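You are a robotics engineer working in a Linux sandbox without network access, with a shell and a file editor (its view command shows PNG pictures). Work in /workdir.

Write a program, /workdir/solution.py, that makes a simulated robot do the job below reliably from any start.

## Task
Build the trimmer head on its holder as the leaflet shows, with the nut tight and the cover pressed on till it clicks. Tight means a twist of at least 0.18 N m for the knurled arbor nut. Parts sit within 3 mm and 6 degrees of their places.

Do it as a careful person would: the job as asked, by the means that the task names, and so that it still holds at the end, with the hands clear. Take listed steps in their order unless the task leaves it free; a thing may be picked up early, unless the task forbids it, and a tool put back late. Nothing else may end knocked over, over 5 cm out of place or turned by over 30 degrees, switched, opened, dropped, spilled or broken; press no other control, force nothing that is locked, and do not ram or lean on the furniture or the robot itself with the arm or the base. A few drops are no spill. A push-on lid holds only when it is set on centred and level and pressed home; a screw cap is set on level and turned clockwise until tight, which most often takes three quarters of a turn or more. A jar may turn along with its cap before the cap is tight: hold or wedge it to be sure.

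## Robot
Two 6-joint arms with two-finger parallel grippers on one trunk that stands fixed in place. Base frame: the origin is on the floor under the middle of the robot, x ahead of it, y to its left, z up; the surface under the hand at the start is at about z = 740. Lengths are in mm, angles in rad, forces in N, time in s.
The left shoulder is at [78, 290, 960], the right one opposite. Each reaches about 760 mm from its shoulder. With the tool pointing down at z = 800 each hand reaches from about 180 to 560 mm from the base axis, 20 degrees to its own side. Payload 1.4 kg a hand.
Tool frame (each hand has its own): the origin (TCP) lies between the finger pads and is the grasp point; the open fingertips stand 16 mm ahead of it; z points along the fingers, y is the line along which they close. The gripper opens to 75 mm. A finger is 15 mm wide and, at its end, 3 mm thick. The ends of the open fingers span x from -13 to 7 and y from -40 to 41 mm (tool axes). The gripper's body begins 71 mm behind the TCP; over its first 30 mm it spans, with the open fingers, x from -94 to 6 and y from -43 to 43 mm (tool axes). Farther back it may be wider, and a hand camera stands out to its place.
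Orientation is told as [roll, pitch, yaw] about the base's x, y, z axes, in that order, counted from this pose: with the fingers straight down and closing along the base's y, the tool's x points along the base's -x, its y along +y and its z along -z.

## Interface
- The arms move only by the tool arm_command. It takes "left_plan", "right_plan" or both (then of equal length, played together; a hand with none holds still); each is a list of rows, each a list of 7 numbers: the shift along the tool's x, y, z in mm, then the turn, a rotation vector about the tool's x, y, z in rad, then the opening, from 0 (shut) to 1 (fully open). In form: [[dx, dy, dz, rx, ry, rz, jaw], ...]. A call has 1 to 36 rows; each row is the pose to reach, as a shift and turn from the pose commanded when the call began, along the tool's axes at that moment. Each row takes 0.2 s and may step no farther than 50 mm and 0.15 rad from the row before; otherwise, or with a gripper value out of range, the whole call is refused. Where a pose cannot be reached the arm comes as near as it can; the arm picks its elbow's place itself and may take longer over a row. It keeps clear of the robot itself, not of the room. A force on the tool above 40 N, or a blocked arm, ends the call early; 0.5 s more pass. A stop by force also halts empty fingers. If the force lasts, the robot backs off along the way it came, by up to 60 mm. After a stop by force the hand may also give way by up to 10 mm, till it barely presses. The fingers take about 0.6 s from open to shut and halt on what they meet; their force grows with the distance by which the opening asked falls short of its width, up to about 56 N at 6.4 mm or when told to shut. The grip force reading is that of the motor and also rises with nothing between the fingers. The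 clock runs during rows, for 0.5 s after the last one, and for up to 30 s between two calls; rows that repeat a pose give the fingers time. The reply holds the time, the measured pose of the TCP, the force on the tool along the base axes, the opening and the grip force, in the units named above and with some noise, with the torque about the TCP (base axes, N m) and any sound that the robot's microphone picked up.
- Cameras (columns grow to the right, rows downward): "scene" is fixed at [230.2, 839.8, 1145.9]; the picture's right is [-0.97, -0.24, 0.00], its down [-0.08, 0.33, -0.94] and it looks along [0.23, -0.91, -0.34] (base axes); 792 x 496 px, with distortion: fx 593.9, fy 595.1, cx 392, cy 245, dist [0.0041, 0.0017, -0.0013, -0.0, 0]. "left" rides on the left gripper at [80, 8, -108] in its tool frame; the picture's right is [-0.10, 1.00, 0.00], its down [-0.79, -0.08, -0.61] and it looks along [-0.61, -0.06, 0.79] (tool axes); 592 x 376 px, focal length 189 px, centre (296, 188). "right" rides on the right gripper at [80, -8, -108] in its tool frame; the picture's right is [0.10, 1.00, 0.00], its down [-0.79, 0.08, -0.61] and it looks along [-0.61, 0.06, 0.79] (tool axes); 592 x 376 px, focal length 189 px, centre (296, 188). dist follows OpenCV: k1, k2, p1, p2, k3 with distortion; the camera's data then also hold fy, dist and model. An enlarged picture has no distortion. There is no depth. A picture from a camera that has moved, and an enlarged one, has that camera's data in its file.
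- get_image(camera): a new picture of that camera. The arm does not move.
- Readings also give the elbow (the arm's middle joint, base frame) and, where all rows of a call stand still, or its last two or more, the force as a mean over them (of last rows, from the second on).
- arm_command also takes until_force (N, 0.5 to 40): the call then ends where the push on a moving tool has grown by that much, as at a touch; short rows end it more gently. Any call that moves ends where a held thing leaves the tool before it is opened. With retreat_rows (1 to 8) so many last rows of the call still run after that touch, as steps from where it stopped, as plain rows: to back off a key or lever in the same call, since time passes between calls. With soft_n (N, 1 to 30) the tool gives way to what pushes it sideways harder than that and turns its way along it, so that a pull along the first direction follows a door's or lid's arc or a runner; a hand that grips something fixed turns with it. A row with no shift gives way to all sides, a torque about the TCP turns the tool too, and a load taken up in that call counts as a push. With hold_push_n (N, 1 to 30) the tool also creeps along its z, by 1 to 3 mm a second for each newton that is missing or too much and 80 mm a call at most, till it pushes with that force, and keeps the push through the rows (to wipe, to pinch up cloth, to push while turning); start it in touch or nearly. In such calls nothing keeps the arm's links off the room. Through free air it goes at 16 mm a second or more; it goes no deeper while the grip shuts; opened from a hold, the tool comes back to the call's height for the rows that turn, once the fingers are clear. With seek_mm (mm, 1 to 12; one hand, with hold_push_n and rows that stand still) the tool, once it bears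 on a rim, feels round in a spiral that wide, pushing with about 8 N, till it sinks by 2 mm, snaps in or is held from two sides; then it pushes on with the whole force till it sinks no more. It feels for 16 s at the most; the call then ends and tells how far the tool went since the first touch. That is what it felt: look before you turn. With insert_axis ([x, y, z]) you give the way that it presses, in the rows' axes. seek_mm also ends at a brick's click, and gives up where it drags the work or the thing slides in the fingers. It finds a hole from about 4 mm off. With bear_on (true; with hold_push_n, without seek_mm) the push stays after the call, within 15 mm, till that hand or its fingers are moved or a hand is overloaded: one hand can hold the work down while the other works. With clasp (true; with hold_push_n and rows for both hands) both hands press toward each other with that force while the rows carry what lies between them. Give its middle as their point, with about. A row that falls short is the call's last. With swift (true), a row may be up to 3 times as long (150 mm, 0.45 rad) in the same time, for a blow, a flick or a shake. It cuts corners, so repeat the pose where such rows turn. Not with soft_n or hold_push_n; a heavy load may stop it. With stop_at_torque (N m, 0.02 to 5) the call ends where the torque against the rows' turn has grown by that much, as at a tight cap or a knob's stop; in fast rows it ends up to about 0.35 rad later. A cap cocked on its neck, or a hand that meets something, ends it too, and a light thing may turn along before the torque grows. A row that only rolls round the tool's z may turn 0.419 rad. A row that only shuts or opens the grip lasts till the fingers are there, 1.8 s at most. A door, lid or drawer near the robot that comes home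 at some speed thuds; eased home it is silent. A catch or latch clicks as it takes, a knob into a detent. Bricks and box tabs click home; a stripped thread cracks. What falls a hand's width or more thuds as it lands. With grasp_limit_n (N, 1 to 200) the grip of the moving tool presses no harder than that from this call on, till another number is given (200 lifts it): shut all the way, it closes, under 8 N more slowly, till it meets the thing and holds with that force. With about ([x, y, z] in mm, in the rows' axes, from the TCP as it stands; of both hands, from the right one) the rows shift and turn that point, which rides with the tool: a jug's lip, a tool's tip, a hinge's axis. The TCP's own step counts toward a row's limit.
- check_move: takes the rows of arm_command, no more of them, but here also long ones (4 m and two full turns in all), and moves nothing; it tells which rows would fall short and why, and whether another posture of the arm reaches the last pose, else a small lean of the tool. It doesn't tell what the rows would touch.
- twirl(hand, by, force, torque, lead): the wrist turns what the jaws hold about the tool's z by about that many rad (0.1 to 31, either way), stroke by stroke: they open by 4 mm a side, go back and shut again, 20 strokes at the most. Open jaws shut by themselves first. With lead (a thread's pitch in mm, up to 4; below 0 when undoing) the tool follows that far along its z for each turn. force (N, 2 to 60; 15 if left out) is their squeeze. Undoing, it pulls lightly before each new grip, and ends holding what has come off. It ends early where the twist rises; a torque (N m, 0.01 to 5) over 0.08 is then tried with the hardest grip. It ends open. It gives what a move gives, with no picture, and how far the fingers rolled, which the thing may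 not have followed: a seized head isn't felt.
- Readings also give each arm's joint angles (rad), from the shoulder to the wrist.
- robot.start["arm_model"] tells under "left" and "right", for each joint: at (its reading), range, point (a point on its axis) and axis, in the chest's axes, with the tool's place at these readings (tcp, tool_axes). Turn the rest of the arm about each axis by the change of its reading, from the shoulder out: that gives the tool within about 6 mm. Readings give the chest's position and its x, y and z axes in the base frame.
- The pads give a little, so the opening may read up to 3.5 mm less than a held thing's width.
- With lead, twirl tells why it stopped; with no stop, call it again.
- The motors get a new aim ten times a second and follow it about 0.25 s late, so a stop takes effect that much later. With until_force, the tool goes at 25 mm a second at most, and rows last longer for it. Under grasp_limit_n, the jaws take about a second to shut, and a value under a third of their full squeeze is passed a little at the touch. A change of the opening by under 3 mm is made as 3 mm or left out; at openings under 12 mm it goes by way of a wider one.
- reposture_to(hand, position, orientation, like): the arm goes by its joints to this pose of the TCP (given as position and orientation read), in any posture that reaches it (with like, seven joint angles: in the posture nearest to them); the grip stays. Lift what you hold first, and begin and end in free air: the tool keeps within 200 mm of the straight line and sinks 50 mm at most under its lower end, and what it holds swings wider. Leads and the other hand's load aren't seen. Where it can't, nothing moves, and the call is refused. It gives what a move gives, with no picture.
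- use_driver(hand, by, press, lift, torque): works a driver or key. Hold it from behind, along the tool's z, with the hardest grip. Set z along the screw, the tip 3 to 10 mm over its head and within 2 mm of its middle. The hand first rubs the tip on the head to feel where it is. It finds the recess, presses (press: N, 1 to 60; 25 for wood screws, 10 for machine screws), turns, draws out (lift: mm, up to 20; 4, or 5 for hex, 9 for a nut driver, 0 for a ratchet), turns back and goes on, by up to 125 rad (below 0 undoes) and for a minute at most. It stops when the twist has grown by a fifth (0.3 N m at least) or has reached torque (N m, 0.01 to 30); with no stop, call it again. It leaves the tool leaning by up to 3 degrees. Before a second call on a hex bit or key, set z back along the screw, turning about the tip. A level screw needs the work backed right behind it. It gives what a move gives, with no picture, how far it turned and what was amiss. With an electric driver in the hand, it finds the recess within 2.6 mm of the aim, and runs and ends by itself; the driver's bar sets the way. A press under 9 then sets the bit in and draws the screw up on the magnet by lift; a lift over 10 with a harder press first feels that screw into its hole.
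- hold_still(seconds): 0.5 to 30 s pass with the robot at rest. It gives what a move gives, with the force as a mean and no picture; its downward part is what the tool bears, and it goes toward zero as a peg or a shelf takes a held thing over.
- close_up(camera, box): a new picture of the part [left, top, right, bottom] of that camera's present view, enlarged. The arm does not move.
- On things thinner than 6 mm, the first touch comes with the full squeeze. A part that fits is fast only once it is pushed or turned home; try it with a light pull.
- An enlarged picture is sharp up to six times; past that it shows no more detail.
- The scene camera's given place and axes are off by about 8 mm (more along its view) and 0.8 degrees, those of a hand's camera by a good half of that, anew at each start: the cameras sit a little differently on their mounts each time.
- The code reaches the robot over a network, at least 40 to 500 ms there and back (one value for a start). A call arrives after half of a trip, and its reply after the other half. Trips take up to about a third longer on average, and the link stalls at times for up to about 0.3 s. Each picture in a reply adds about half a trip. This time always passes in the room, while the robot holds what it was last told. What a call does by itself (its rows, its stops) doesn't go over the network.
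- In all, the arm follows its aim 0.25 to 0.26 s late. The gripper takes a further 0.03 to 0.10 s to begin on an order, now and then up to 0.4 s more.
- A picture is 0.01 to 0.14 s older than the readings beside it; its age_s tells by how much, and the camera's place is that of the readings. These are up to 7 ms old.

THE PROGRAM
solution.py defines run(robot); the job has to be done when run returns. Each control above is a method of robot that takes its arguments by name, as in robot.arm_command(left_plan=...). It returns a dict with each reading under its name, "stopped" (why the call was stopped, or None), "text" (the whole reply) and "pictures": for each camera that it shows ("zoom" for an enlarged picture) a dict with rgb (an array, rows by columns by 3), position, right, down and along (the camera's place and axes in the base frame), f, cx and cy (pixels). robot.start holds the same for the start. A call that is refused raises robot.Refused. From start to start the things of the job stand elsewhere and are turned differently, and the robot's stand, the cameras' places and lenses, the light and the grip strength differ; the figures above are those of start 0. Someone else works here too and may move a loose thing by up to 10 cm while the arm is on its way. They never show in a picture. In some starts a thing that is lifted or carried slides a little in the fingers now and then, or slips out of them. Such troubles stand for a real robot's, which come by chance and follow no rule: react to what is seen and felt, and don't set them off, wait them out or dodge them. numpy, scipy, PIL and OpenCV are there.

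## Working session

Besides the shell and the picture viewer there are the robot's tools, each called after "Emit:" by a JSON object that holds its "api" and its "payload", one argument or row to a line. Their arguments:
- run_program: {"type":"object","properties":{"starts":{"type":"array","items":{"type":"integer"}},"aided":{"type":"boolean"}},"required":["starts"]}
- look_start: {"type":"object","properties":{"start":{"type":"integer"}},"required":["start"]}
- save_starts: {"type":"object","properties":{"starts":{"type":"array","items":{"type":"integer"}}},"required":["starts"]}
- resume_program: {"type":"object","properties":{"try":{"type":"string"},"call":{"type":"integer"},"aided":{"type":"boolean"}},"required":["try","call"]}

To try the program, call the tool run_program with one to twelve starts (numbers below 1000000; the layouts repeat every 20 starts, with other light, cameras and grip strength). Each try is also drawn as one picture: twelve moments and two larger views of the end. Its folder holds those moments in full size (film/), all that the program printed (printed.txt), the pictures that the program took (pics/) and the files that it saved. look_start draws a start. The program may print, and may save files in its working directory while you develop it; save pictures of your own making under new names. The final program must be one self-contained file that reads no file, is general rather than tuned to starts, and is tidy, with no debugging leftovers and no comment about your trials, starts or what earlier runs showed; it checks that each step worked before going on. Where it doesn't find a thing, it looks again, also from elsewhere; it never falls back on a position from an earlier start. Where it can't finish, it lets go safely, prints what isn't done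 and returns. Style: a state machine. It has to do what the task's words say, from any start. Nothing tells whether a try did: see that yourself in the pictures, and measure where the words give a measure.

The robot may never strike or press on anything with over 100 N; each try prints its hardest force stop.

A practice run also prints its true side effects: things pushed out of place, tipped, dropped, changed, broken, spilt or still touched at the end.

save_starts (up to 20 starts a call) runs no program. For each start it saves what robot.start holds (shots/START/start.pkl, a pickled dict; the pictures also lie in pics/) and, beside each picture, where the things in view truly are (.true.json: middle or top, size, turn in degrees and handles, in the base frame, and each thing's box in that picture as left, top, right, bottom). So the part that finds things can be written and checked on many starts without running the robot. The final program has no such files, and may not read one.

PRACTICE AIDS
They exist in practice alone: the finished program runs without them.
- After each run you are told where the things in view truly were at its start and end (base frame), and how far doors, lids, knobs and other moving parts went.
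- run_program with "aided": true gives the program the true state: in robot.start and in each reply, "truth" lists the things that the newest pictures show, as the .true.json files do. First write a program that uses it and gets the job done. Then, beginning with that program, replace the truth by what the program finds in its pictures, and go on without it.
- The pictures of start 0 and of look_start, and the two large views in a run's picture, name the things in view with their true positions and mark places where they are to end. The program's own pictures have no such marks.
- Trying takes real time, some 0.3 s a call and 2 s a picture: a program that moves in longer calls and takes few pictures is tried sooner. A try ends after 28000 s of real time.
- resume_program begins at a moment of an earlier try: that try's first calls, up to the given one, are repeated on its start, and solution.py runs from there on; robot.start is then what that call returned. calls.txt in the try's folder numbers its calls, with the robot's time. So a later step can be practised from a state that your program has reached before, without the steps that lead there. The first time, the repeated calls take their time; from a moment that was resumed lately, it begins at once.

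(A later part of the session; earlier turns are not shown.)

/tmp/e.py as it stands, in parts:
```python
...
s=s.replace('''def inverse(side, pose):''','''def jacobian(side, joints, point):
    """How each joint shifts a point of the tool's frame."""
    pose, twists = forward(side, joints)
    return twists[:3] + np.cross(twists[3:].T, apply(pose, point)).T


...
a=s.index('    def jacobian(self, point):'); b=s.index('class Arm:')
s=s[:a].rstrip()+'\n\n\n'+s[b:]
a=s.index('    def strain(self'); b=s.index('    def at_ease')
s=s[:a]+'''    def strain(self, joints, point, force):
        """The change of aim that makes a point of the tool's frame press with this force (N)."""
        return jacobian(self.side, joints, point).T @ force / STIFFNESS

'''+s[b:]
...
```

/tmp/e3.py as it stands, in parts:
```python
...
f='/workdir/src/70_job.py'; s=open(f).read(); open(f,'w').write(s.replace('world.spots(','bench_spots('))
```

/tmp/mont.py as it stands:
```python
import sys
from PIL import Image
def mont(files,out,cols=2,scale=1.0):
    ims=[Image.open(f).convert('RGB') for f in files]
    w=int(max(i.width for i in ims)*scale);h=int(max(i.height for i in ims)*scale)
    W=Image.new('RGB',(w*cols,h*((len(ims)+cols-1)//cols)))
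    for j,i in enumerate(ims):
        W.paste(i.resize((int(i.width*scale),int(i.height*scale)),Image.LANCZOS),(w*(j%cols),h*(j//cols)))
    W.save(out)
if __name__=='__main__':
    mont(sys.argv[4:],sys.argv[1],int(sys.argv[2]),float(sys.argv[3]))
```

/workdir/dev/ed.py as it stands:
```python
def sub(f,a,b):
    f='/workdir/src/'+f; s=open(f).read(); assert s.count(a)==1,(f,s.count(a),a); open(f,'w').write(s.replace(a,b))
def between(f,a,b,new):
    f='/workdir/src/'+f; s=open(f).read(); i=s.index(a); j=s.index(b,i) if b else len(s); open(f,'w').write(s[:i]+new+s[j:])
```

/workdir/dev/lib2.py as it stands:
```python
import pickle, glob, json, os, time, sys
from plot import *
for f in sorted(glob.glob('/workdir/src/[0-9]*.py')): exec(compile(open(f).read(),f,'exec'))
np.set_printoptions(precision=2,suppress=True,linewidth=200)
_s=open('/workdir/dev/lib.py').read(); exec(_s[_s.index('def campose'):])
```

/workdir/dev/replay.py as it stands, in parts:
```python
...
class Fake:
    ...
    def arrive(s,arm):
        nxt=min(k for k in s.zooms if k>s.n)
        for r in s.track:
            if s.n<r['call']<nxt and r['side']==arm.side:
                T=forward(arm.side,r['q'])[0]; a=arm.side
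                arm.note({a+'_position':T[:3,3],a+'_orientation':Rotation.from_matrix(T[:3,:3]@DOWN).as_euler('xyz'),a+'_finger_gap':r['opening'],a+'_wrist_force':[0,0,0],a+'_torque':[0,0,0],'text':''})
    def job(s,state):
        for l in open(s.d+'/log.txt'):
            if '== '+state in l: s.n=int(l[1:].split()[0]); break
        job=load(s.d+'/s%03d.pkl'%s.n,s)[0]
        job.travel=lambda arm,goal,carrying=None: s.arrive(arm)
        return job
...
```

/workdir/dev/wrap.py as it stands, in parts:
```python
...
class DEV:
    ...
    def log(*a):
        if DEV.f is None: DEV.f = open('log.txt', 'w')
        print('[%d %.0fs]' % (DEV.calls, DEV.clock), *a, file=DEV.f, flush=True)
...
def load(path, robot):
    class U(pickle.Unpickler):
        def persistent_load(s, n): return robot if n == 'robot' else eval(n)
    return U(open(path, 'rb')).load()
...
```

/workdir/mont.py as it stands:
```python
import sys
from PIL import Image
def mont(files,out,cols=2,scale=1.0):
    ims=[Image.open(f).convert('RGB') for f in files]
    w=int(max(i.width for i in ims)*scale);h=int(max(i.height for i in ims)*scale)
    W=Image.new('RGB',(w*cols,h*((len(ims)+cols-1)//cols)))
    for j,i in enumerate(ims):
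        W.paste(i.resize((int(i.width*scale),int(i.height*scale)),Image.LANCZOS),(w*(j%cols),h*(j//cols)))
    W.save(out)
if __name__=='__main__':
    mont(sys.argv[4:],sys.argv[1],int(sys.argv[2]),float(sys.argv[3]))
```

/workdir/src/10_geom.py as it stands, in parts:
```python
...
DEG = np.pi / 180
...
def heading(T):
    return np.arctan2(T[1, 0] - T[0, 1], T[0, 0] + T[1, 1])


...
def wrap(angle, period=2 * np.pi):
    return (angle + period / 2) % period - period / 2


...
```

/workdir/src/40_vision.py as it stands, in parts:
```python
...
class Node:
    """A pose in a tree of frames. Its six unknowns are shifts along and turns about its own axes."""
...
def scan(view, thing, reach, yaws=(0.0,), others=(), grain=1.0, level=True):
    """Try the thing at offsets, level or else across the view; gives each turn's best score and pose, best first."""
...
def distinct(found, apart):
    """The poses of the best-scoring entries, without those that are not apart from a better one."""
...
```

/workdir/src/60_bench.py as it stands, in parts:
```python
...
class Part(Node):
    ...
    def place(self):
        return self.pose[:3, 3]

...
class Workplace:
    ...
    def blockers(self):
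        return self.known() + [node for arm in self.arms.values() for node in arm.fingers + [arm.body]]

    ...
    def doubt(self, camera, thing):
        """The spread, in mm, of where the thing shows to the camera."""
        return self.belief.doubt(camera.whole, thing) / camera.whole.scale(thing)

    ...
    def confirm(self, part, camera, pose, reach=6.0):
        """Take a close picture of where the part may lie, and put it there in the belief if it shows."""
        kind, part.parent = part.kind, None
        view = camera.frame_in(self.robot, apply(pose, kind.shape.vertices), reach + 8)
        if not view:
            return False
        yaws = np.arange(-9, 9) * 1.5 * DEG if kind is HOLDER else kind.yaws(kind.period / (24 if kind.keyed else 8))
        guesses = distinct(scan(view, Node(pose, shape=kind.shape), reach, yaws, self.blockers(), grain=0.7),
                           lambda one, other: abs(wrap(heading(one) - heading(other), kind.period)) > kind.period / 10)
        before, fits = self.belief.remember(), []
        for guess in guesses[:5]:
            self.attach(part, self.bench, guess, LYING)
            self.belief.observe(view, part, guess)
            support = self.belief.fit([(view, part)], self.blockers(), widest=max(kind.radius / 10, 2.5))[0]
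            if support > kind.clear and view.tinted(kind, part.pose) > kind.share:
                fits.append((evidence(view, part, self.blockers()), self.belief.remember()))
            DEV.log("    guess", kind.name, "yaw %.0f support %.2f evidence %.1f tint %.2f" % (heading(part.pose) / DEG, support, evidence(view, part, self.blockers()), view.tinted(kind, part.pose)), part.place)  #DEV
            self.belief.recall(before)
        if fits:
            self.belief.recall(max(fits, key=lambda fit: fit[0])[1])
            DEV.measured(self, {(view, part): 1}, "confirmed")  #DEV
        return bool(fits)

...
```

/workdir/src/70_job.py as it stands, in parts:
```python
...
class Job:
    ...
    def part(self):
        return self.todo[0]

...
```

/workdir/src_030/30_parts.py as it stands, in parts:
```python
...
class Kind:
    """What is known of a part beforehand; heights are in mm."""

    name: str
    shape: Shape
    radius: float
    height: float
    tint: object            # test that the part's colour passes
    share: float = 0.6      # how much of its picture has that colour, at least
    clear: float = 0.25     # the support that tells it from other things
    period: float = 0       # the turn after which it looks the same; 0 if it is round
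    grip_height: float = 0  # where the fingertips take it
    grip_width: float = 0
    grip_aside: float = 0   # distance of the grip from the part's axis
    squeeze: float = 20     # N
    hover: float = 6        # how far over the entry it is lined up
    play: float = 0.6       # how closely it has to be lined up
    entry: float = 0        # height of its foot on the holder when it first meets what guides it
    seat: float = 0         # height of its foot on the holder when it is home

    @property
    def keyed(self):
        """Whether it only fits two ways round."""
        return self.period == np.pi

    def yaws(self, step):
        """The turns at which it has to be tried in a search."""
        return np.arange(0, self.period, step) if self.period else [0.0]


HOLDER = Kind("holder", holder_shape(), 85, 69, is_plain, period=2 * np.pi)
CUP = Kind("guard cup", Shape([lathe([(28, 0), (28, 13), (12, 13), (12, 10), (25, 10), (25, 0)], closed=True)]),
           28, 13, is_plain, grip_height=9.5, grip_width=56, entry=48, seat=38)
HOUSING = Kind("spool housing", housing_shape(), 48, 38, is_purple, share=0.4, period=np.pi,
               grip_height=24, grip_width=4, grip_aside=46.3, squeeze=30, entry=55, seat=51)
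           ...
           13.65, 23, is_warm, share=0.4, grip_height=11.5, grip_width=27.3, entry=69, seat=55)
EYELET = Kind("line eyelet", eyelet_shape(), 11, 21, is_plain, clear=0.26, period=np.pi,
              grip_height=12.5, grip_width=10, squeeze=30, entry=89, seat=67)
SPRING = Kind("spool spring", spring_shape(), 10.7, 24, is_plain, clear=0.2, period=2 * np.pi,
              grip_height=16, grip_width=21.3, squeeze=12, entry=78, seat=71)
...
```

```bash
cd /workdir && grep -v "guess\|candid" runs/031_start56/log.txt | sed -n '/== approach:cup/,/== find:housing/p' | cut -c1-130 | head -90
```

```text
[35 79s] == approach:cup
[35 79s] plan guard cup left [  1.6 -12.   28.    0.    0.  -30. ]
[38 84s]   v018 confirmed l:cup 100
[40 84s]   v019 x1 l:cup 45 | s:cup 43,f 62,f 59
[40 84s] plan guard cup left [  0.1 -12.   28.    0.    0.  -30. ]
[43 88s]   v020 x1 l:cup 57 | s:cup 40,f 48,f 60
[43 88s] == take:cup
[45 95s]    settle 1 h -1.1 [-0.43 -0.13] [-0.42 -0.4  -1.54  1.66 -0.08  0.58]
[45 95s] grip error [-0.9  0.2 -1.1  0.1  0.  -0.1] [-1.1  1.   0. ]
[47 98s] gap 55.1 [-1.11  0.81  0.03]
[48 100s]   reply: ['stopped in row 5 (left hand): the held thing left the tool; the commanded pose is now the measured one']
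[48 100s] 
[48 100s] SETBACK stopped in row 5 (left hand): the held thing left the tool; the commanded pose is now the measured one
[48 100s] == recover:cup
[52 109s] == find:cup
[57 109s]   v021 confirmed s:spoo 100
[58 109s]   v022 confirmed s:hous 100
[59 109s]   v023 confirmed s:cove 100
[60 109s]   v024 confirmed s:cup 100
[61 109s]   v025 confirmed s:nut 100
[63 109s]   v026 confirmed s:spri 100
[64 109s]   v027 confirmed s:eyel 100
[65 109s]   v028 confirmed s:eyel 100
[65 109s] == approach:cup
[65 109s] plan guard cup left [  1.6 -30.   28.    0.    0.  -30. ]
[68 155s] 
[68 155s] SETBACK the guard cup is not where it was seen
[68 155s] == recover:cup
[72 164s] == find:cup
[77 164s]   v029 confirmed s:spoo 100
[78 164s]   v030 confirmed s:hous 100
[79 164s]   v031 confirmed s:cove 100
[80 164s]   v032 confirmed s:cup 100
[81 164s]   v033 confirmed s:nut 100
[83 164s]   v034 confirmed s:spri 100
[84 164s]   v035 confirmed s:eyel 100
[85 164s]   v036 confirmed s:eyel 100
[85 164s] == approach:cup
[85 164s] plan guard cup right [ 1.4 48.  28.   0.   0.  30. ]
[88 210s]   v037 confirmed r:cup 100
[90 210s]   v038 x1 r:cup 37 | s:cup 38,f 67,f 66
[90 210s] plan guard cup right [-0.1 48.  28.   0.   0.  30. ]
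[93 214s]   v039 x1 r:cup 49 | s:cup 36,f 60,f 66
[93 214s] == take:cup
[98 233s]    settle 4 h -0.4 [ 1.73 -0.42] [ 8.56  1.25 -4.65  7.54 -7.67 13.83]
[98 233s] grip error [ 1.6 -0.6 -0.4  0.2 -0.2 -0.1] [0.4 0.  0.2]
[100 236s] gap 55.1 [-0.11  0.11  0.2 ]
[103 238s]   v040 x1 r:cup 44 | s:cup 47
[103 238s] in hand [-1.3  0.5  0.1  0.  -0.  -0.5] 55.1
[103 238s] == carry:cup
[108 246s]   v041 x1 r:hold 46,cup 51 | s:hold 49,cup 49
[108 246s] watch h 74.2 [-2.89  3.44] tilt 0.3 [0.1  0.29 0.66]
[108 246s] == align:cup
[114 269s]    settle 5 h 5.0 [0.32 0.22] [ 6.18 -9.92  4.12 -7.2  -8.18 13.78]
[116 269s]   v042 x1 r:hold 47,cup 52 | s:hold 48,cup 53
[116 269s] watch h 52.1 [1.29 1.06] tilt 0.2 [ 1.5  1.6 -1.2]
[116 269s]    settle 0 h 4.1 [0.3  0.42] [ 6.18 -9.92  4.12 -7.2  -8.18 13.78]
[116 269s] == insert:cup
[117 273s] sunk h 50.7 1.1 [0.32 0.25 0.25]
[118 279s] wiggled h 43.2 4.8 [-1.2  -0.72 -0.52]
[119 281s] lower h 40.4 0.9 [2.18 1.76 4.22]
[120 282s] lower h 40.3 1.0 [-1.65 -0.97  2.84]
[121 288s] wiggled h 40.2 1.8 [2.02 1.18 0.61]
[123 288s]   v043 x1 r:hold 47,cup 23 | s:hold 44,cup 13
[125 288s]   v044 x1 r:hold 46,cup 13 | s:hold 45,cup 12
[125 288s] 
[125 288s] SETBACK the guard cup is not where it should be
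[125 288s] == recover:cup
[127 288s]   v045 x1 r:cup 8 | s:cup 9
[129 288s]   v046 x1 r:cup 52 | s:cup 51
[137 312s] == find:cup
[137 312s] == approach:cup
[137 312s] plan guard cup right [ 1.4 66.  28.   0.   0.  30. ]
[140 318s]   v047 confirmed r:cup 100
[142 318s]   v048 x1 r:cup 40 | s:cup 36,f 71,f 66
[142 318s] plan guard cup right [-0.1 66.  28.   0.   0.  30. ]
[145 322s]   v049 x1 r:cup 40 | s:cup 34,f 65,f 66
[145 322s] == take:cup
[150 341s]    settle 4 h -1.1 [-1.3   0.69] [-0.15 -1.45 -2.26  3.23 -3.16  1.72]
[150 341s] grip error [-1.6  0.3 -1.1 -0.   0.  -0. ] [-0.4 -0.7 -0.4]
[152 344s] gap 55.6 [-0.38 -0.45  0.08]
[155 346s]   v050 x1 r:cup 47 | s:cup 49
[155 346s] in hand [ 0.3 -1.5 -1.9  0.2  0.4 -0. ] 55.6
[155 346s] == carry:cup
[160 354s]   v051 x1 r:hold 45,cup 53 | s:hold 49,cup 52
[160 354s] watch h 69.0 [-1.32 -1.28] tilt 0.3 [-0.16 -0.89  0.83]
[160 354s] == align:cup
[165 373s]    settle 4 h 7.3 [ 0.13 -0.01] [-0.52 -1.75 -4.13 -5.51 -1.46  0.29]
[167 373s]   v052 x1 r:hold 47,cup 55 | s:hold 49,cup 56
[167 373s] watch h 54.8 [1.82 1.27] tilt 0.2 [-0.4 -0.4 -0.1]
```

```bash
cd /workdir && grep -v "guess\|candid" runs/031_start75/log.txt | sed -n '/== approach:housing/,/SETBACK/p' | cut -c1-130 | head -60; grep -v "guess\|candid" runs/031_start75/log.txt | sed -n '/== find:eyelet/,/== carry:eyelet/p' | cut -c1-130 | grep -v "confirmed s" | head -40;  grep "guess line" runs/031_start55/log.txt | cut -c1-130 | awk 'NR%5==1'
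```

```text
[74 131s] == approach:housing
[74 131s] plan spool housing left [  1.3  -7.   28.  -46.3   0.  -47.5]
[78 137s]   v028 confirmed l:hous 100
[80 137s]   v029 x1 l:hous 27 | s:hous 32,f 49,f 53
[80 137s] plan spool housing left [ -0.2 -18.6  28.  -46.3   0.  -47.5]
[83 140s]   v030 x1 l:hous 24 | s:hous 29,f 44,f 67
[83 140s] == take:housing
[87 154s]    settle 3 h -0.2 [ 0.67 -0.01] [-0.6  -2.96 -0.31 -1.28 -0.86  0.69]
[87 154s] grip error [ 0.6  0.  -0.2  0.1 -0.   0. ] [ 0.1  0.3 -1.2]
[89 157s] gap 4.0 [-0.66  0.08  0.16]
[92 159s]   v031 x1 l:hous 26 | s:hous 27
[94 159s]   v032 x1 l:hous 23 | s:hous 28
[94 159s] in hand [-1.5  0.5  0.5  0.5  0.1 -0.1] 4.0
[94 159s] == carry:housing
[99 166s]   v033 x1 l:hold 44,hous 28 | s:hold 46,hous 37
[99 166s] watch h 74.3 [-2.48 -0.73] tilt 0.6 [ 0.58 -0.79  0.3 ]
[99 166s] == align:housing
[102 175s]    settle 2 h 5.2 [-0.46  0.21] [-0.73 -3.66 -1.99 -5.26 -1.23  0.25]
[104 175s]   v034 x1 l:hold 44,hous 28 | s:hold 45,hous 36
[104 175s] watch h 60.0 [1.55 0.52] tilt 0.3 [-1.9  1.4 -1. ]
[107 187s]    settle 3 h 5.2 [-0.56 -0.11] [-0.8  -7.82 -0.94 -8.4  -1.15 -1.28]
[109 187s]   v035 x1 l:hold 45,hous 28 | s:hold 44,hous 36
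[109 187s] watch h 59.8 [ 0.24 -1.32] tilt 0.3 [ 1.3 -0.8 -1.1]
[111 195s]    settle 2 h 4.4 [-0.57  0.41] [ 0.15 -8.73 -3.66 -5.9   0.36 -1.46]
[113 195s]   v036 x1 l:hold 44,hous 27 | s:hold 45,hous 37
[113 195s] watch h 59.7 [ 0.57 -0.26] tilt 0.1 [-1.  -0.1 -0.2]
[113 195s]    settle 0 h 4.7 [-0.57  0.53] [ 0.15 -8.73 -3.66 -5.9   0.36 -1.46]
[113 195s] == insert:housing
[114 198s] sunk h 56.7 0.5 [0.21 0.43 0.07]
[115 204s] wiggled h 54.3 2.4 [-0.63  0.55  0.75]
[117 204s]   v037 x1 l:hold 45,hous 27 | s:hold 44,hous 36
[117 204s] watch h 55.2 [0.42 2.45] tilt 1.0 [-0.63  0.55  0.75]
[117 204s] == lift_off:housing
[120 206s]   v038 x1 l:hold 44,hous 28 | s:hold 45,hous 37
[120 206s] watch h 62.4 [-0.38  2.96] tilt 1.1 [-1.05  0.73 -2.1 ]
[120 206s] == align:housing
[124 219s]    settle 3 h 6.8 [-0.37 -0.11] [-0.28 -6.03 -5.43 -5.94  0.74 -1.06]
[126 219s]   v039 x1 l:hold 45,hous 28 | s:hold 45,hous 37
[126 219s] watch h 62.4 [ 1.42 -1.07] tilt 0.2 [ 0.4 -0.3  0. ]
[126 219s]    settle 0 h 7.4 [-0.33  0.14] [-0.28 -6.03 -5.43 -5.94  0.74 -1.06]
[126 219s] == insert:housing
[127 222s] sunk h 54.8 0.3 [-3.06  1.93 -0.05]
[128 228s] wiggled h 54.0 2.1 [-2.39  1.85  0.88]
[130 228s]   v040 x1 l:hold 43,hous 27 | s:hold 45,hous 36
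[130 228s] watch h 55.0 [ 2.49 -1.88] tilt 0.2 [-2.39  1.85  0.88]
[130 228s] == lift_off:housing
[133 230s]   v041 x1 l:hold 45,hous 28 | s:hold 45,hous 36
[133 230s] watch h 57.2 [-0.1  -0.18] tilt 0.7 [-0.74  0.87 -2.24]
[133 230s] == align:housing
[134 232s]    settle 0 h 7.6 [-0.11 -0.02] [-0.28 -6.03 -5.43 -5.94  0.74 -1.06]
[136 232s]   v042 x1 l:hold 45,hous 28 | s:hold 45,hous 37
[136 232s] watch h 62.9 [ 1.55 -1.56] tilt 0.2 [ 4.49 -3.3  -0.29]
[136 232s]    settle 0 h 7.9 [-0.32 -0.28] [-0.28 -6.03 -5.43 -5.94  0.74 -1.06]
[136 232s] == insert:housing
[137 235s] sunk h 54.2 0.7 [-1.44  0.92  0.43]
[138 240s] wiggled h 54.0 1.0 [-0.28 -0.05  1.8 ]
[140 240s]   v043 x1 l:hold 42,hous 29 | s:hold 44,hous 34
[140 240s] watch h 55.1 [0.09 0.79] tilt 0.8 [-0.28 -0.05  1.8 ]
[140 240s] == lift_off:housing
[143 242s]   v044 x1 l:hold 43,hous 28 | s:hold 45,hous 36
[423 849s] == find:eyelet
[423 849s] == approach:eyelet
[423 849s] plan line eyelet left [ 10.2 -28.7  34.    0.  -42.    0. ]
[428 862s]   v078 confirmed l:eyel 100
[430 862s]   v079 x1 l:eyel 33 | s:eyel 43,f 56,f 39
[430 862s] plan line eyelet left [  8.7 -28.7  34.    0.  -42.   -0.1]
[433 866s]   v080 x1 l:eyel 33 | s:eyel 42,f 40,f 72
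[433 866s] == take:eyelet
[435 872s]    settle 1 h 0.1 [-0.78  0.9 ] [-0.3  -1.06 -3.78  0.41 -1.27  0.08]
[435 872s] grip error [-0.7  0.9  0.1  0.1  0.1  0. ] [-2.6  1.  -1. ]
[436 874s]   reply: ['stopped in row 4 (left hand): the held thing left the tool; the commanded pose is now the measured one']
[436 874s] 
[436 874s] SETBACK stopped in row 4 (left hand): the held thing left the tool; the commanded pose is now the measured one
[436 874s] == recover:eyelet
[440 884s] == find:eyelet
[440 884s] == approach:eyelet
[440 884s] plan line eyelet left [ 10.5 -29.2  34.    0.  -42.   -0.1]
[443 890s]   v081 confirmed l:eyel 100
[445 890s]   v082 x1 l:eyel 34 | s:eyel 47,f 46,f 45
[445 890s] plan line eyelet left [  2.9 -26.7  43.    0.    0.   -0. ]
[448 894s]   v083 x1 l:eyel 35 | s:eyel 42,f 38,f 73
[448 894s] == take:eyelet
[451 904s]    settle 2 h 0.8 [0.51 0.15] [-0.63 -0.6  -3.4   3.77 -1.84 -0.09]
[451 904s] grip error [ 0.8  0.1  0.8 -0.  -0.2  0. ] [0.9 0.6 0.5]
[453 906s] gap 9.1 [-1.2   0.27 -0.11]
[456 908s]   v084 x1 l:eyel 39 | s:eyel 42
[456 908s] in hand [-0.7  0.1 -0.5 -0.9  1.3 -1.7] 9.1
[456 908s] == carry:eyelet
[480 939s] == find:eyelet
[480 939s] == approach:eyelet
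[480 939s] plan line eyelet left [  2.6 -34.7  37.    0.    0.    1.5]
[483 944s]   v089 confirmed l:eyel 100
[485 944s]   v090 x1 l:eyel 31 | s:eyel 37,f 52,f 66
[485 944s] plan line eyelet left [  1.1 -36.1  37.    0.    0.    1.5]
[488 947s]   v091 x1 l:eyel 34 | s:eyel 39,f 35,f 74
[488 947s] == take:eyelet
[491 957s]    settle 2 h -0.5 [-0.48 -0.65] [-0.24 -2.33 -2.41  0.09 -0.21  0.79]
[491 957s] grip error [-0.7 -0.5 -0.5  0.1  0.  -0. ] [ 0.5 -1.  -0.4]
[493 960s] gap 9.1 [-0.63  0.32 -0.06]
[496 962s]   v092 x1 l:eyel 36 | s:eyel 42
[15 3s]     guess line eyelet yaw 104 support 0.43 evidence 89.1 tint 1.00 [629.    71.03 740.  ]
[16 3s]     guess line eyelet yaw -125 support 0.42 evidence 105.6 tint 1.00 [452.78  44.33 740.  ]
[301 678s]     guess line eyelet yaw 104 support 0.43 evidence 84.4 tint 1.00 [637.07  72.64 737.55]
[323 702s]     guess line eyelet yaw -106 support 0.37 evidence 84.9 tint 1.00 [665.92  73.69 739.98]
[324 702s]     guess line eyelet yaw -124 support 0.42 evidence 108.5 tint 1.00 [456.35  48.44 739.98]
[327 736s]     guess line eyelet yaw 72 support 0.41 evidence 49.4 tint 1.00 [671.55  68.78 739.99]
[396 848s]     guess line eyelet yaw 56 support 0.46 evidence 104.9 tint 1.00 [461.47  44.34 738.89]
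```

```bash
cd /workdir && grep -v "guess\|candid" runs/031_start75/log.txt | sed -n '/does not go in/,/== find:nut/p' | grep "  v0\|plan\|watch" | cut -c1-130; grep "guess spool housing" runs/031_start75/log.txt | cut -c1-120; python mont.py /tmp/m.png 1 1.3 runs/031_start75/v030.jpg runs/031_start75/v040.jpg
```

```text
[179 297s]   v054 x1 l:hous 23 | s:hous 34
[187 314s] plan spool housing left [  1.5 -37.1  28.  -46.3   0.  -65.5]
[190 319s]   v055 confirmed l:hous 100
[192 319s]   v056 x1 l:hous 33 | s:hous 43,f 63,f 35
[192 319s] plan spool housing left [  0.2 -36.1  25.  -46.3   0.  -77.5]
[195 323s]   v057 x1 l:hous 33 | s:hous 41,f 51,f 53
[202 334s]   v058 x1 l:hous 30 | s:hous 41
[207 340s]   v059 x1 l:hold 38,hous 27 | s:hold 46,hous 44
[207 340s] watch h 73.2 [-1.58  1.  ] tilt 0.6 [ 0.25 -0.55  0.36]
[214 357s]   v060 x12 l:hold 36,hous 26 | s:hold 45,hous 41
[214 357s] watch h 60.9 [ 1.86 -0.23] tilt 0.1 [ 2.9 -1.   0.1]
[217 362s]   v061 x12 l:hold 36,hous 26 | s:hold 45,hous 39
[217 362s] watch h 60.7 [ 1.45 -0.6 ] tilt 0.1 [ 3.  -0.8 -1.2]
[222 373s]   v062 x12 l:hold 36,hous 25 | s:hold 44,hous 37
[222 373s] watch h 51.0 [-0.34  0.46] tilt 0.1 [ 2.61 -1.25  3.66]
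[226 378s]   v063 x12 l:hold 33,hous 32 | s:hold 47,hous 44
[226 378s] watch h 50.9 [-0.25  0.36] tilt 0.2 [-0.9   0.51 -1.37]
[8 2s]     guess spool housing yaw 130 support 0.42 evidence 146.4 tint 0.91 [513.38 286.6  740.03]
[8 2s]     guess spool housing yaw -65 support 0.32 evidence 97.3 tint 0.92 [513.26 285.71 740.  ]
[8 2s]     guess spool housing yaw -90 support 0.29 evidence 89.8 tint 0.91 [513.14 285.59 740.01]
[8 2s]     guess spool housing yaw 158 support 0.29 evidence 87.3 tint 0.92 [512.98 285.48 740.  ]
[8 2s]     guess spool housing yaw -180 support 0.28 evidence 80.5 tint 0.91 [513.28 285.55 740.  ]
[78 137s]     guess spool housing yaw 143 support 0.25 evidence 80.8 tint 0.92 [524.3  280.94 739.07]
[78 137s]     guess spool housing yaw -60 support 0.28 evidence 86.2 tint 0.93 [525.07 280.93 739.25]
[78 137s]     guess spool housing yaw 162 support 0.20 evidence 64.8 tint 0.93 [525.13 280.88 739.08]
[78 137s]     guess spool housing yaw -170 support 0.19 evidence 64.1 tint 0.93 [524.76 281.08 739.21]
[78 137s]     guess spool housing yaw -141 support 0.20 evidence 62.7 tint 0.93 [524.42 280.75 739.17]
[190 319s]     guess spool housing yaw -48 support 0.33 evidence 119.1 tint 0.92 [520.8  278.98 738.58]
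[190 319s]     guess spool housing yaw 118 support 0.26 evidence 85.3 tint 0.91 [519.65 280.28 738.57]
[190 319s]     guess spool housing yaw -29 support 0.23 evidence 74.1 tint 0.92 [521.19 279.06 738.57]
[190 319s]     guess spool housing yaw 48 support 0.25 evidence 70.8 tint 0.92 [520.89 279.53 738.59]
[190 319s]     guess spool housing yaw 88 support 0.26 evidence 71.9 tint 0.92 [520.52 280.9  738.6 ]
```

View /tmp/m.png

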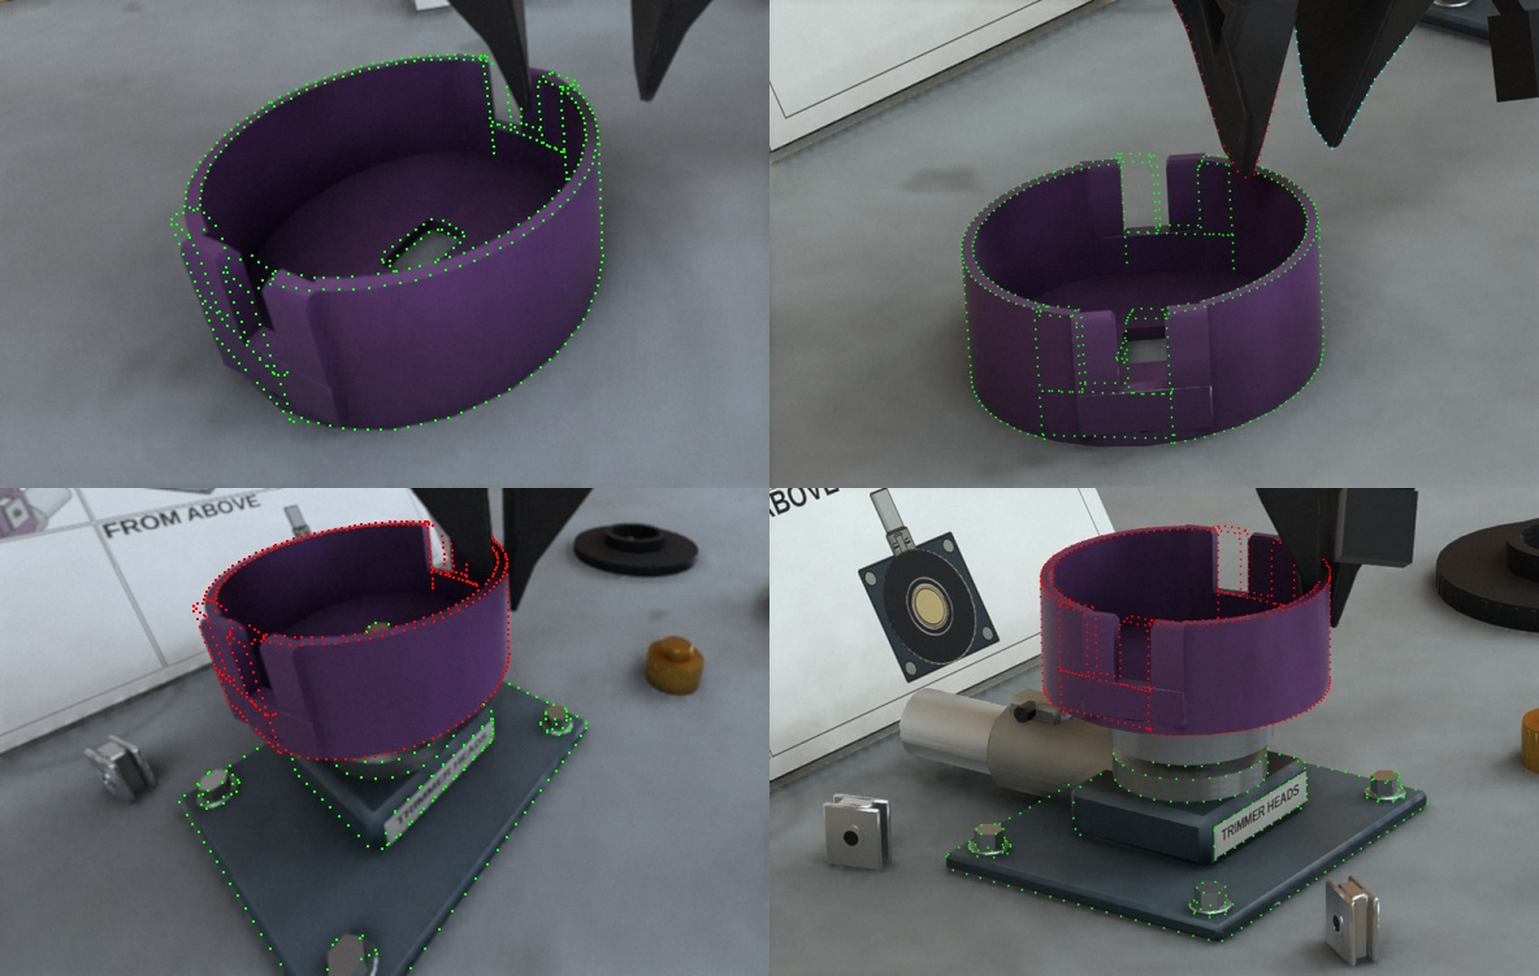

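```bash
cd /workdir && cat > dev/t40.py <<'EOF'
import os; os.environ['OMP_NUM_THREADS']='1'; os.environ['OPENBLAS_NUM_THREADS']='1'
from replay import *
cv2.setNumThreads(1)
name=sys.argv[1]; L=[]
DEV.log=staticmethod(lambda *a:L.append(a))
for d in sorted(glob.glob('/workdir/runs/%s_*'%sys.argv[2])):
    k=int(d.split('start')[-1])%20
    T=[t for t in json.load(open('/workdir/shots/%d/pics/000_scene.true.json'%k))['things'] if name in t['name']]
    try: f=Fake(d); job=f.job('approach:'+name)
    except Exception as e: continue
    w=job.world; part=job.part
    if part.kind.name.split()[-1]!=name: continue
    for c in [w.scene]+[a.camera for a in w.arms.values()]:
        if not hasattr(c,'balance'): c.balance=np.ones(3)
    side=[r['side'] for r in f.track if r['call']>f.n][-0]
    nxt=min(k for k in f.zooms if k>f.n); side=[r['side'] for r in f.track if f.n<r['call']<nxt][-1]
    arm=w.arms[side]; f.arrive(arm); L.clear(); t0=time.time()
    ok=w.confirm(part,arm.camera,part.pose,14)
    t=min(T,key=lambda t:np.linalg.norm(t['centre'][:2]-part.place[:2]))
    gs=[re.findall(r'yaw (\S+) support (\S+) evidence (\S+)',a[2])[0] for a in L if 'guess' in a[0]]
    print(d[-2:],ok,'err %4.0f'%wrap(heading(part.pose)/DEG-t['yaw'],180),'|',' '.join('%d:%s/%d'%(wrap(float(y)-t['yaw'],180),s[2:],float(e)) for y,s,e in gs),'%.1fs'%(time.time()-t0))
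EOF
cd dev; python t40.py housing 031; cd ..; cat > /tmp/e8.py <<'EOF'
from ed import *
between('60_bench.py','        yaws = np.arange(-9, 9) * 1.5 * DEG if kind is HOLDER','        before, fits =','''        step = min(2.2 / kind.radius, 7.5 * DEG) if kind is not SPRING else 45 * DEG
        yaws = np.arange(-9, 9) * step if kind is HOLDER else kind.yaws(step)
        guesses = distinct(scan(view, Node(pose, shape=kind.shape), reach, yaws, self.blockers(), grain=0.7),
                           lambda one, other: abs(wrap(heading(one) - heading(other), kind.period)) > min(2.5 * step, 0.6))
''')
EOF
PYTHONPATH=dev python /tmp/e8.py; cd dev; echo; python t40.py housing '03[01]'
```

```text
43 True err   -0 | 0:50/173 -17:36/117 -55:28/98 40:29/100 15:33/114 0.9s
48 True err   -7 | 13:34/122 -7:37/122 63:06/2 -66:07/11 84:07/10 0.7s
55 True err   -0 | 0:45/164 14:30/101 -47:29/91 -16:33/105 40:26/88 0.8s
56 True err   -1 | -1:52/181 13:34/121 -47:32/107 -88:27/91 -26:34/111 0.8s
57 True err   -1 | -1:53/194 -17:36/121 -46:33/109 13:35/125 69:27/93 0.8s
58 False err   -0 | -68:02/-11 88:03/-13 41:05/-5 -18:04/-8 15:03/-8 0.7s
59 True err    0 | 0:53/188 14:36/126 -16:37/124 -42:36/116 40:31/106 0.8s
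60 True err    0 | 0:52/190 -16:37/123 40:29/102 -46:33/108 78:26/89 0.8s
74 True err   -0 | 0:46/163 6:39/137 40:28/98 -49:33/100 -88:26/85 0.9s
75 True err  -11 | 12:25/80 -11:28/86 31:20/64 59:19/64 88:20/62 0.7s

43 False err    1 | 0:49/172 0:49/171 0:49/173 10:34/122 -5:39/132 1.3s
45 True err   -1 | -1:46/162 -1:46/161 -8:36/117 13:31/106 -1:46/162 1.4s
46 True err    1 | 1:48/163 1:48/163 1:48/163 -4:41/130 15:32/105 1.4s
47 True err   -1 | -1:50/174 -1:44/157 9:35/121 -8:40/126 -1:50/175 1.4s
49 True err    0 | 0:47/169 -6:40/125 -7:38/125 10:33/116 0:47/168 1.4s
50 True err   -1 | -1:50/179 -6:41/135 -1:50/179 13:33/116 -25:33/108 1.4s
51 True err   -2 | -2:46/173 -15:36/108 9:31/105 -2:46/173 23:28/92 1.4s
52 True err    0 | 0:50/180 0:50/181 0:50/180 14:34/119 -6:40/133 1.4s
53 True err   -0 | 0:48/169 14:33/111 -6:40/125 0:48/169 -6:40/125 1.4s
54 True err   -0 | 0:48/170 -4:43/135 -7:39/125 0:48/170 14:32/109 1.4s
55 False err   -0 | 47:04/-7 36:04/-6 25:04/-3 57:04/-6 16:04/-5 1.3s
43 True err   -0 | 0:51/175 0:50/173 0:50/175 -6:40/129 -41:36/109 1.5s
48 True err   -1 | -1:51/187 -1:52/187 81:08/12 12:34/124 63:07/2 1.3s
55 True err   -0 | 0:45/166 -7:37/116 0:45/164 5:35/123 -8:36/111 1.4s
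56 True err   -1 | -1:52/181 -1:51/181 -1:52/181 13:34/120 -42:33/108 1.5s
57 True err   -1 | -1:53/194 -1:53/194 -1:53/195 13:36/126 -7:43/139 1.4s
58 False err   -0 | -45:02/-9 -68:02/-13 15:04/-8 -9:05/-5 41:05/-4 1.3s
59 True err    0 | 0:53/188 0:54/189 -5:44/146 0:53/188 -42:36/116 1.4s
60 True err    0 | 0:52/191 0:52/189 -6:44/138 13:33/114 -15:38/123 1.4s
74 True err   -0 | 0:50/175 -4:41/138 -8:39/125 13:34/118 0:50/176 1.5s
75 True err    0 | 0:36/131 12:24/81 -14:28/87 -11:28/86 25:23/72 1.4s
```

```bash
cd /workdir && cat > /tmp/e9.py <<'EOF'
from ed import *
between('60_bench.py','        step = min(2.2 / kind.radius','        before, fits =','''        yaws = np.arange(-9, 9) * kind.notch if kind is HOLDER else kind.yaws(kind.notch)
        guesses = distinct(scan(view, Node(pose, shape=kind.shape), reach, yaws, self.blockers(), grain=0.7),
                           lambda one, other: abs(wrap(heading(one) - heading(other), kind.period)) > 1.5 * kind.notch)
''')
sub('30_parts.py','''    grip_height: float = 0 ''','''    notch: float = 0        # how finely its turn has to be searched
    grip_height: float = 0 ''')
sub('30_parts.py','is_plain, period=2 * np.pi)','is_plain, period=2 * np.pi, notch=1.5 * DEG)')
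sub('30_parts.py','share=0.4, period=np.pi,','share=0.4, period=np.pi, notch=3 * DEG,')
sub('30_parts.py','clear=0.26, period=np.pi,','clear=0.26, period=np.pi, notch=7.5 * DEG,')
sub('30_parts.py','clear=0.2, period=2 * np.pi,','clear=0.2, period=2 * np.pi, notch=22.5 * DEG,')
sub('60_bench.py','for guess in guesses[:5]:','for guess in guesses[:7]:')
EOF
PYTHONPATH=dev python /tmp/e9.py; cd dev; (python t40.py housing '031' | cut -c1-110 > /tmp/a.txt &  python t40.py eyelet '03[01]' | cut -c1-110 > /tmp/b.txt; wait; cat /tmp/a.txt; echo; cat /tmp/b.txt)
```

```text
43 True err   -0 | 0:50/173 0:50/173 0:50/174 -41:36/109 8:36/128 -8:39/128 0:48/171 1.5s
48 True err   -1 | 81:08/12 12:34/124 -63:08/11 75:07/2 62:07/2 -7:37/122 -1:51/187 1.3s
55 True err   -0 | 0:45/164 -6:38/125 0:45/164 -7:36/116 9:30/101 -15:33/105 29:26/84 1.4s
56 True err   -1 | -1:52/181 -1:52/181 -1:52/181 5:41/145 13:34/120 13:35/122 -5:43/147 1.5s
57 True err   -1 | -1:53/194 -1:53/195 13:36/127 -1:53/194 -7:43/140 -52:34/108 13:36/126 1.4s
58 False err   -0 | -47:02/-9 -68:02/-14 87:05/-2 38:05/-4 41:05/-4 25:04/-8 10:04/-8 1.3s
59 True err    0 | 0:53/188 0:49/185 14:36/127 -5:43/145 14:36/125 -17:36/121 -42:36/116 1.5s
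60 True err    0 | 0:52/190 0:52/191 6:40/143 -7:43/139 13:33/115 -10:38/125 -41:32/106 1.5s
74 True err   -0 | -4:42/139 0:50/176 -8:39/125 0:50/176 6:39/137 40:28/98 14:34/118 1.6s
75 True err    0 | 12:25/80 0:36/131 -11:28/86 -14:28/87 25:23/72 40:20/66 0:36/131 1.5s

45 True err   -1 | -1:35/87 1:35/76 -1:36/86 59:10/19 -53:13/25 59:10/18 -53:13/26 0.8s
46 True err    1 | 1:38/90 1:38/90 2:38/84 -51:15/31 61:15/25 -46:17/38 15:16/33 0.7s
47 True err   -0 | 0:45/98 0:47/94 0:43/95 -60:11/22 -56:16/29 53:19/36 8:22/60 0.7s
49 True err    0 | 0:41/92 0:41/86 -56:18/37 -1:42/88 42:13/29 -10:20/42 55:15/28 0.7s
50 True err   -2 | -2:52/130 0:55/123 -2:51/127 -76:18/33 48:20/42 -50:14/31 -87:15/23 0.7s
51 True err   -1 | -1:43/105 -1:43/106 1:35/90 58:15/26 59:12/27 -3:31/75 -53:17/31 0.8s
52 True err   -0 | 0:43/100 0:44/101 0:43/99 54:16/31 -53:13/33 54:12/23 -4:34/77 0.8s
53 True err   -1 | -1:38/94 0:38/94 -4:33/74 -59:13/26 51:14/30 50:14/29 -61:15/28 0.7s
54 True err    0 | 0:49/106 0:49/107 0:49/105 -55:14/28 5:29/64 55:17/34 -55:17/34 0.8sTraceback (most recent call last):
  File "/workdir/dev/t40.py", line 16, in <module>
    nxt=min(k for k in f.zooms if k>f.n); side=[r['side'] for r in f.track if f.n<r['call']<nxt][-1]
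ValueError: min() iterable argument is empty
```

```bash
cd /workdir && cat > dev/t41.py <<'EOF'
import os; os.environ['OMP_NUM_THREADS']='1'; os.environ['OPENBLAS_NUM_THREADS']='1'
from replay import *
cv2.setNumThreads(1)
for d in sorted(glob.glob('/workdir/runs/031_*')):
    f=Fake(d); row=[]
    for l in open(d+'/log.txt'):
        if '== approach' not in l: continue
        f.n=int(l[1:].split()[0]); job=load(d+'/s%03d.pkl'%f.n,f)[0]; w=job.world; part=job.part
        nxt=min(k for k in f.zooms if k>f.n); side=[r['side'] for r in f.track if f.n<r['call']<nxt][-1]
        arm=w.arms[side]; f.arrive(arm); p0=part.pose
        if not part.parent: continue
        db=w.doubt(arm.camera,part); ok=w.confirm(part,arm.camera,p0,25)
        row.append('%s%s %.0f:%s'%(part.kind.name.split()[-1][:3],side[0].upper(),db,'%.0f'%np.abs(part.place-p0[:3,3])[:2].max() if ok else 'X'))
    print(d[-2:],' | '.join(row),flush=True)
EOF
cd dev; time python t41.py
```

```text
43 cupR 9:2 | houL 8:5 | nutR 8:1 | eyeL 8:2 | eyeL 4:3 | sprR 9:7 | spoR 5:1 | covR 5:1
48 cupR 10:16 | houL 7:9 | nutR 8:5 | eyeL 8:4 | eyeL 5:3 | sprR 8:3 | spoR 6:8 | covR 5:10
55 cupL 5:1 | houL 5:3 | nutR 8:2 | eyeL 12:3 | eyeL 14:5 | eyeL 5:5 | sprR 8:3 | spoR 6:4 | covR 5:6
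56 cupL 4:2 | cupL 8:X | cupR 8:9 | cupR 29:0 | houL 10:3 | nutR 8:3 | eyeL 10:3 | eyeL 4:2 | sprR 8:2 | spoR 6:4 | covR 5:4
57 cupR 12:5 | houL 8:1 | nutL 5:2 | eyeL 4:1 | eyeR 10:1 | sprR 4:1 | spoR 6:3 | covR 5:2
58 cupL 5:4 | houL 5:X | houL 9:2 | nutR 8:2 | eyeR 5:X | eyeL 9:8 | eyeL 4:4 | sprR 9:5 | spoR 6:5 | covR 5:3
59 cupL 5:2 | houL 7:3 | nutL 5:1 | eyeR 9:5 | eyeL 9:1 | sprR 11:2 | spoR 7:1 | covR 5:2
60 cupL 5:3 | houL 6:5 | nutL 5:3 | eyeL 6:5 | eyeL 4:4 | sprR 9:4 | spoR 6:1 | spoR 7:2 | covR 5:3
74 cupR 10:2 | houL 8:3 | nutL 5:1 | eyeL 5:1 | eyeL 6:1 | sprR 8:2 | spoR 6:2 | covR 5:1
75 cupL 5:3 | houL 5:1 | houL 29:3 | nutR 8:2 | eyeL 13:3 | eyeL 13:11 | eyeL 5:1 | sprR 8:2 | spoR 6:1 | covR 5:2
real	1m18.441s
user	1m15.958s
sys	0m1.369s
```

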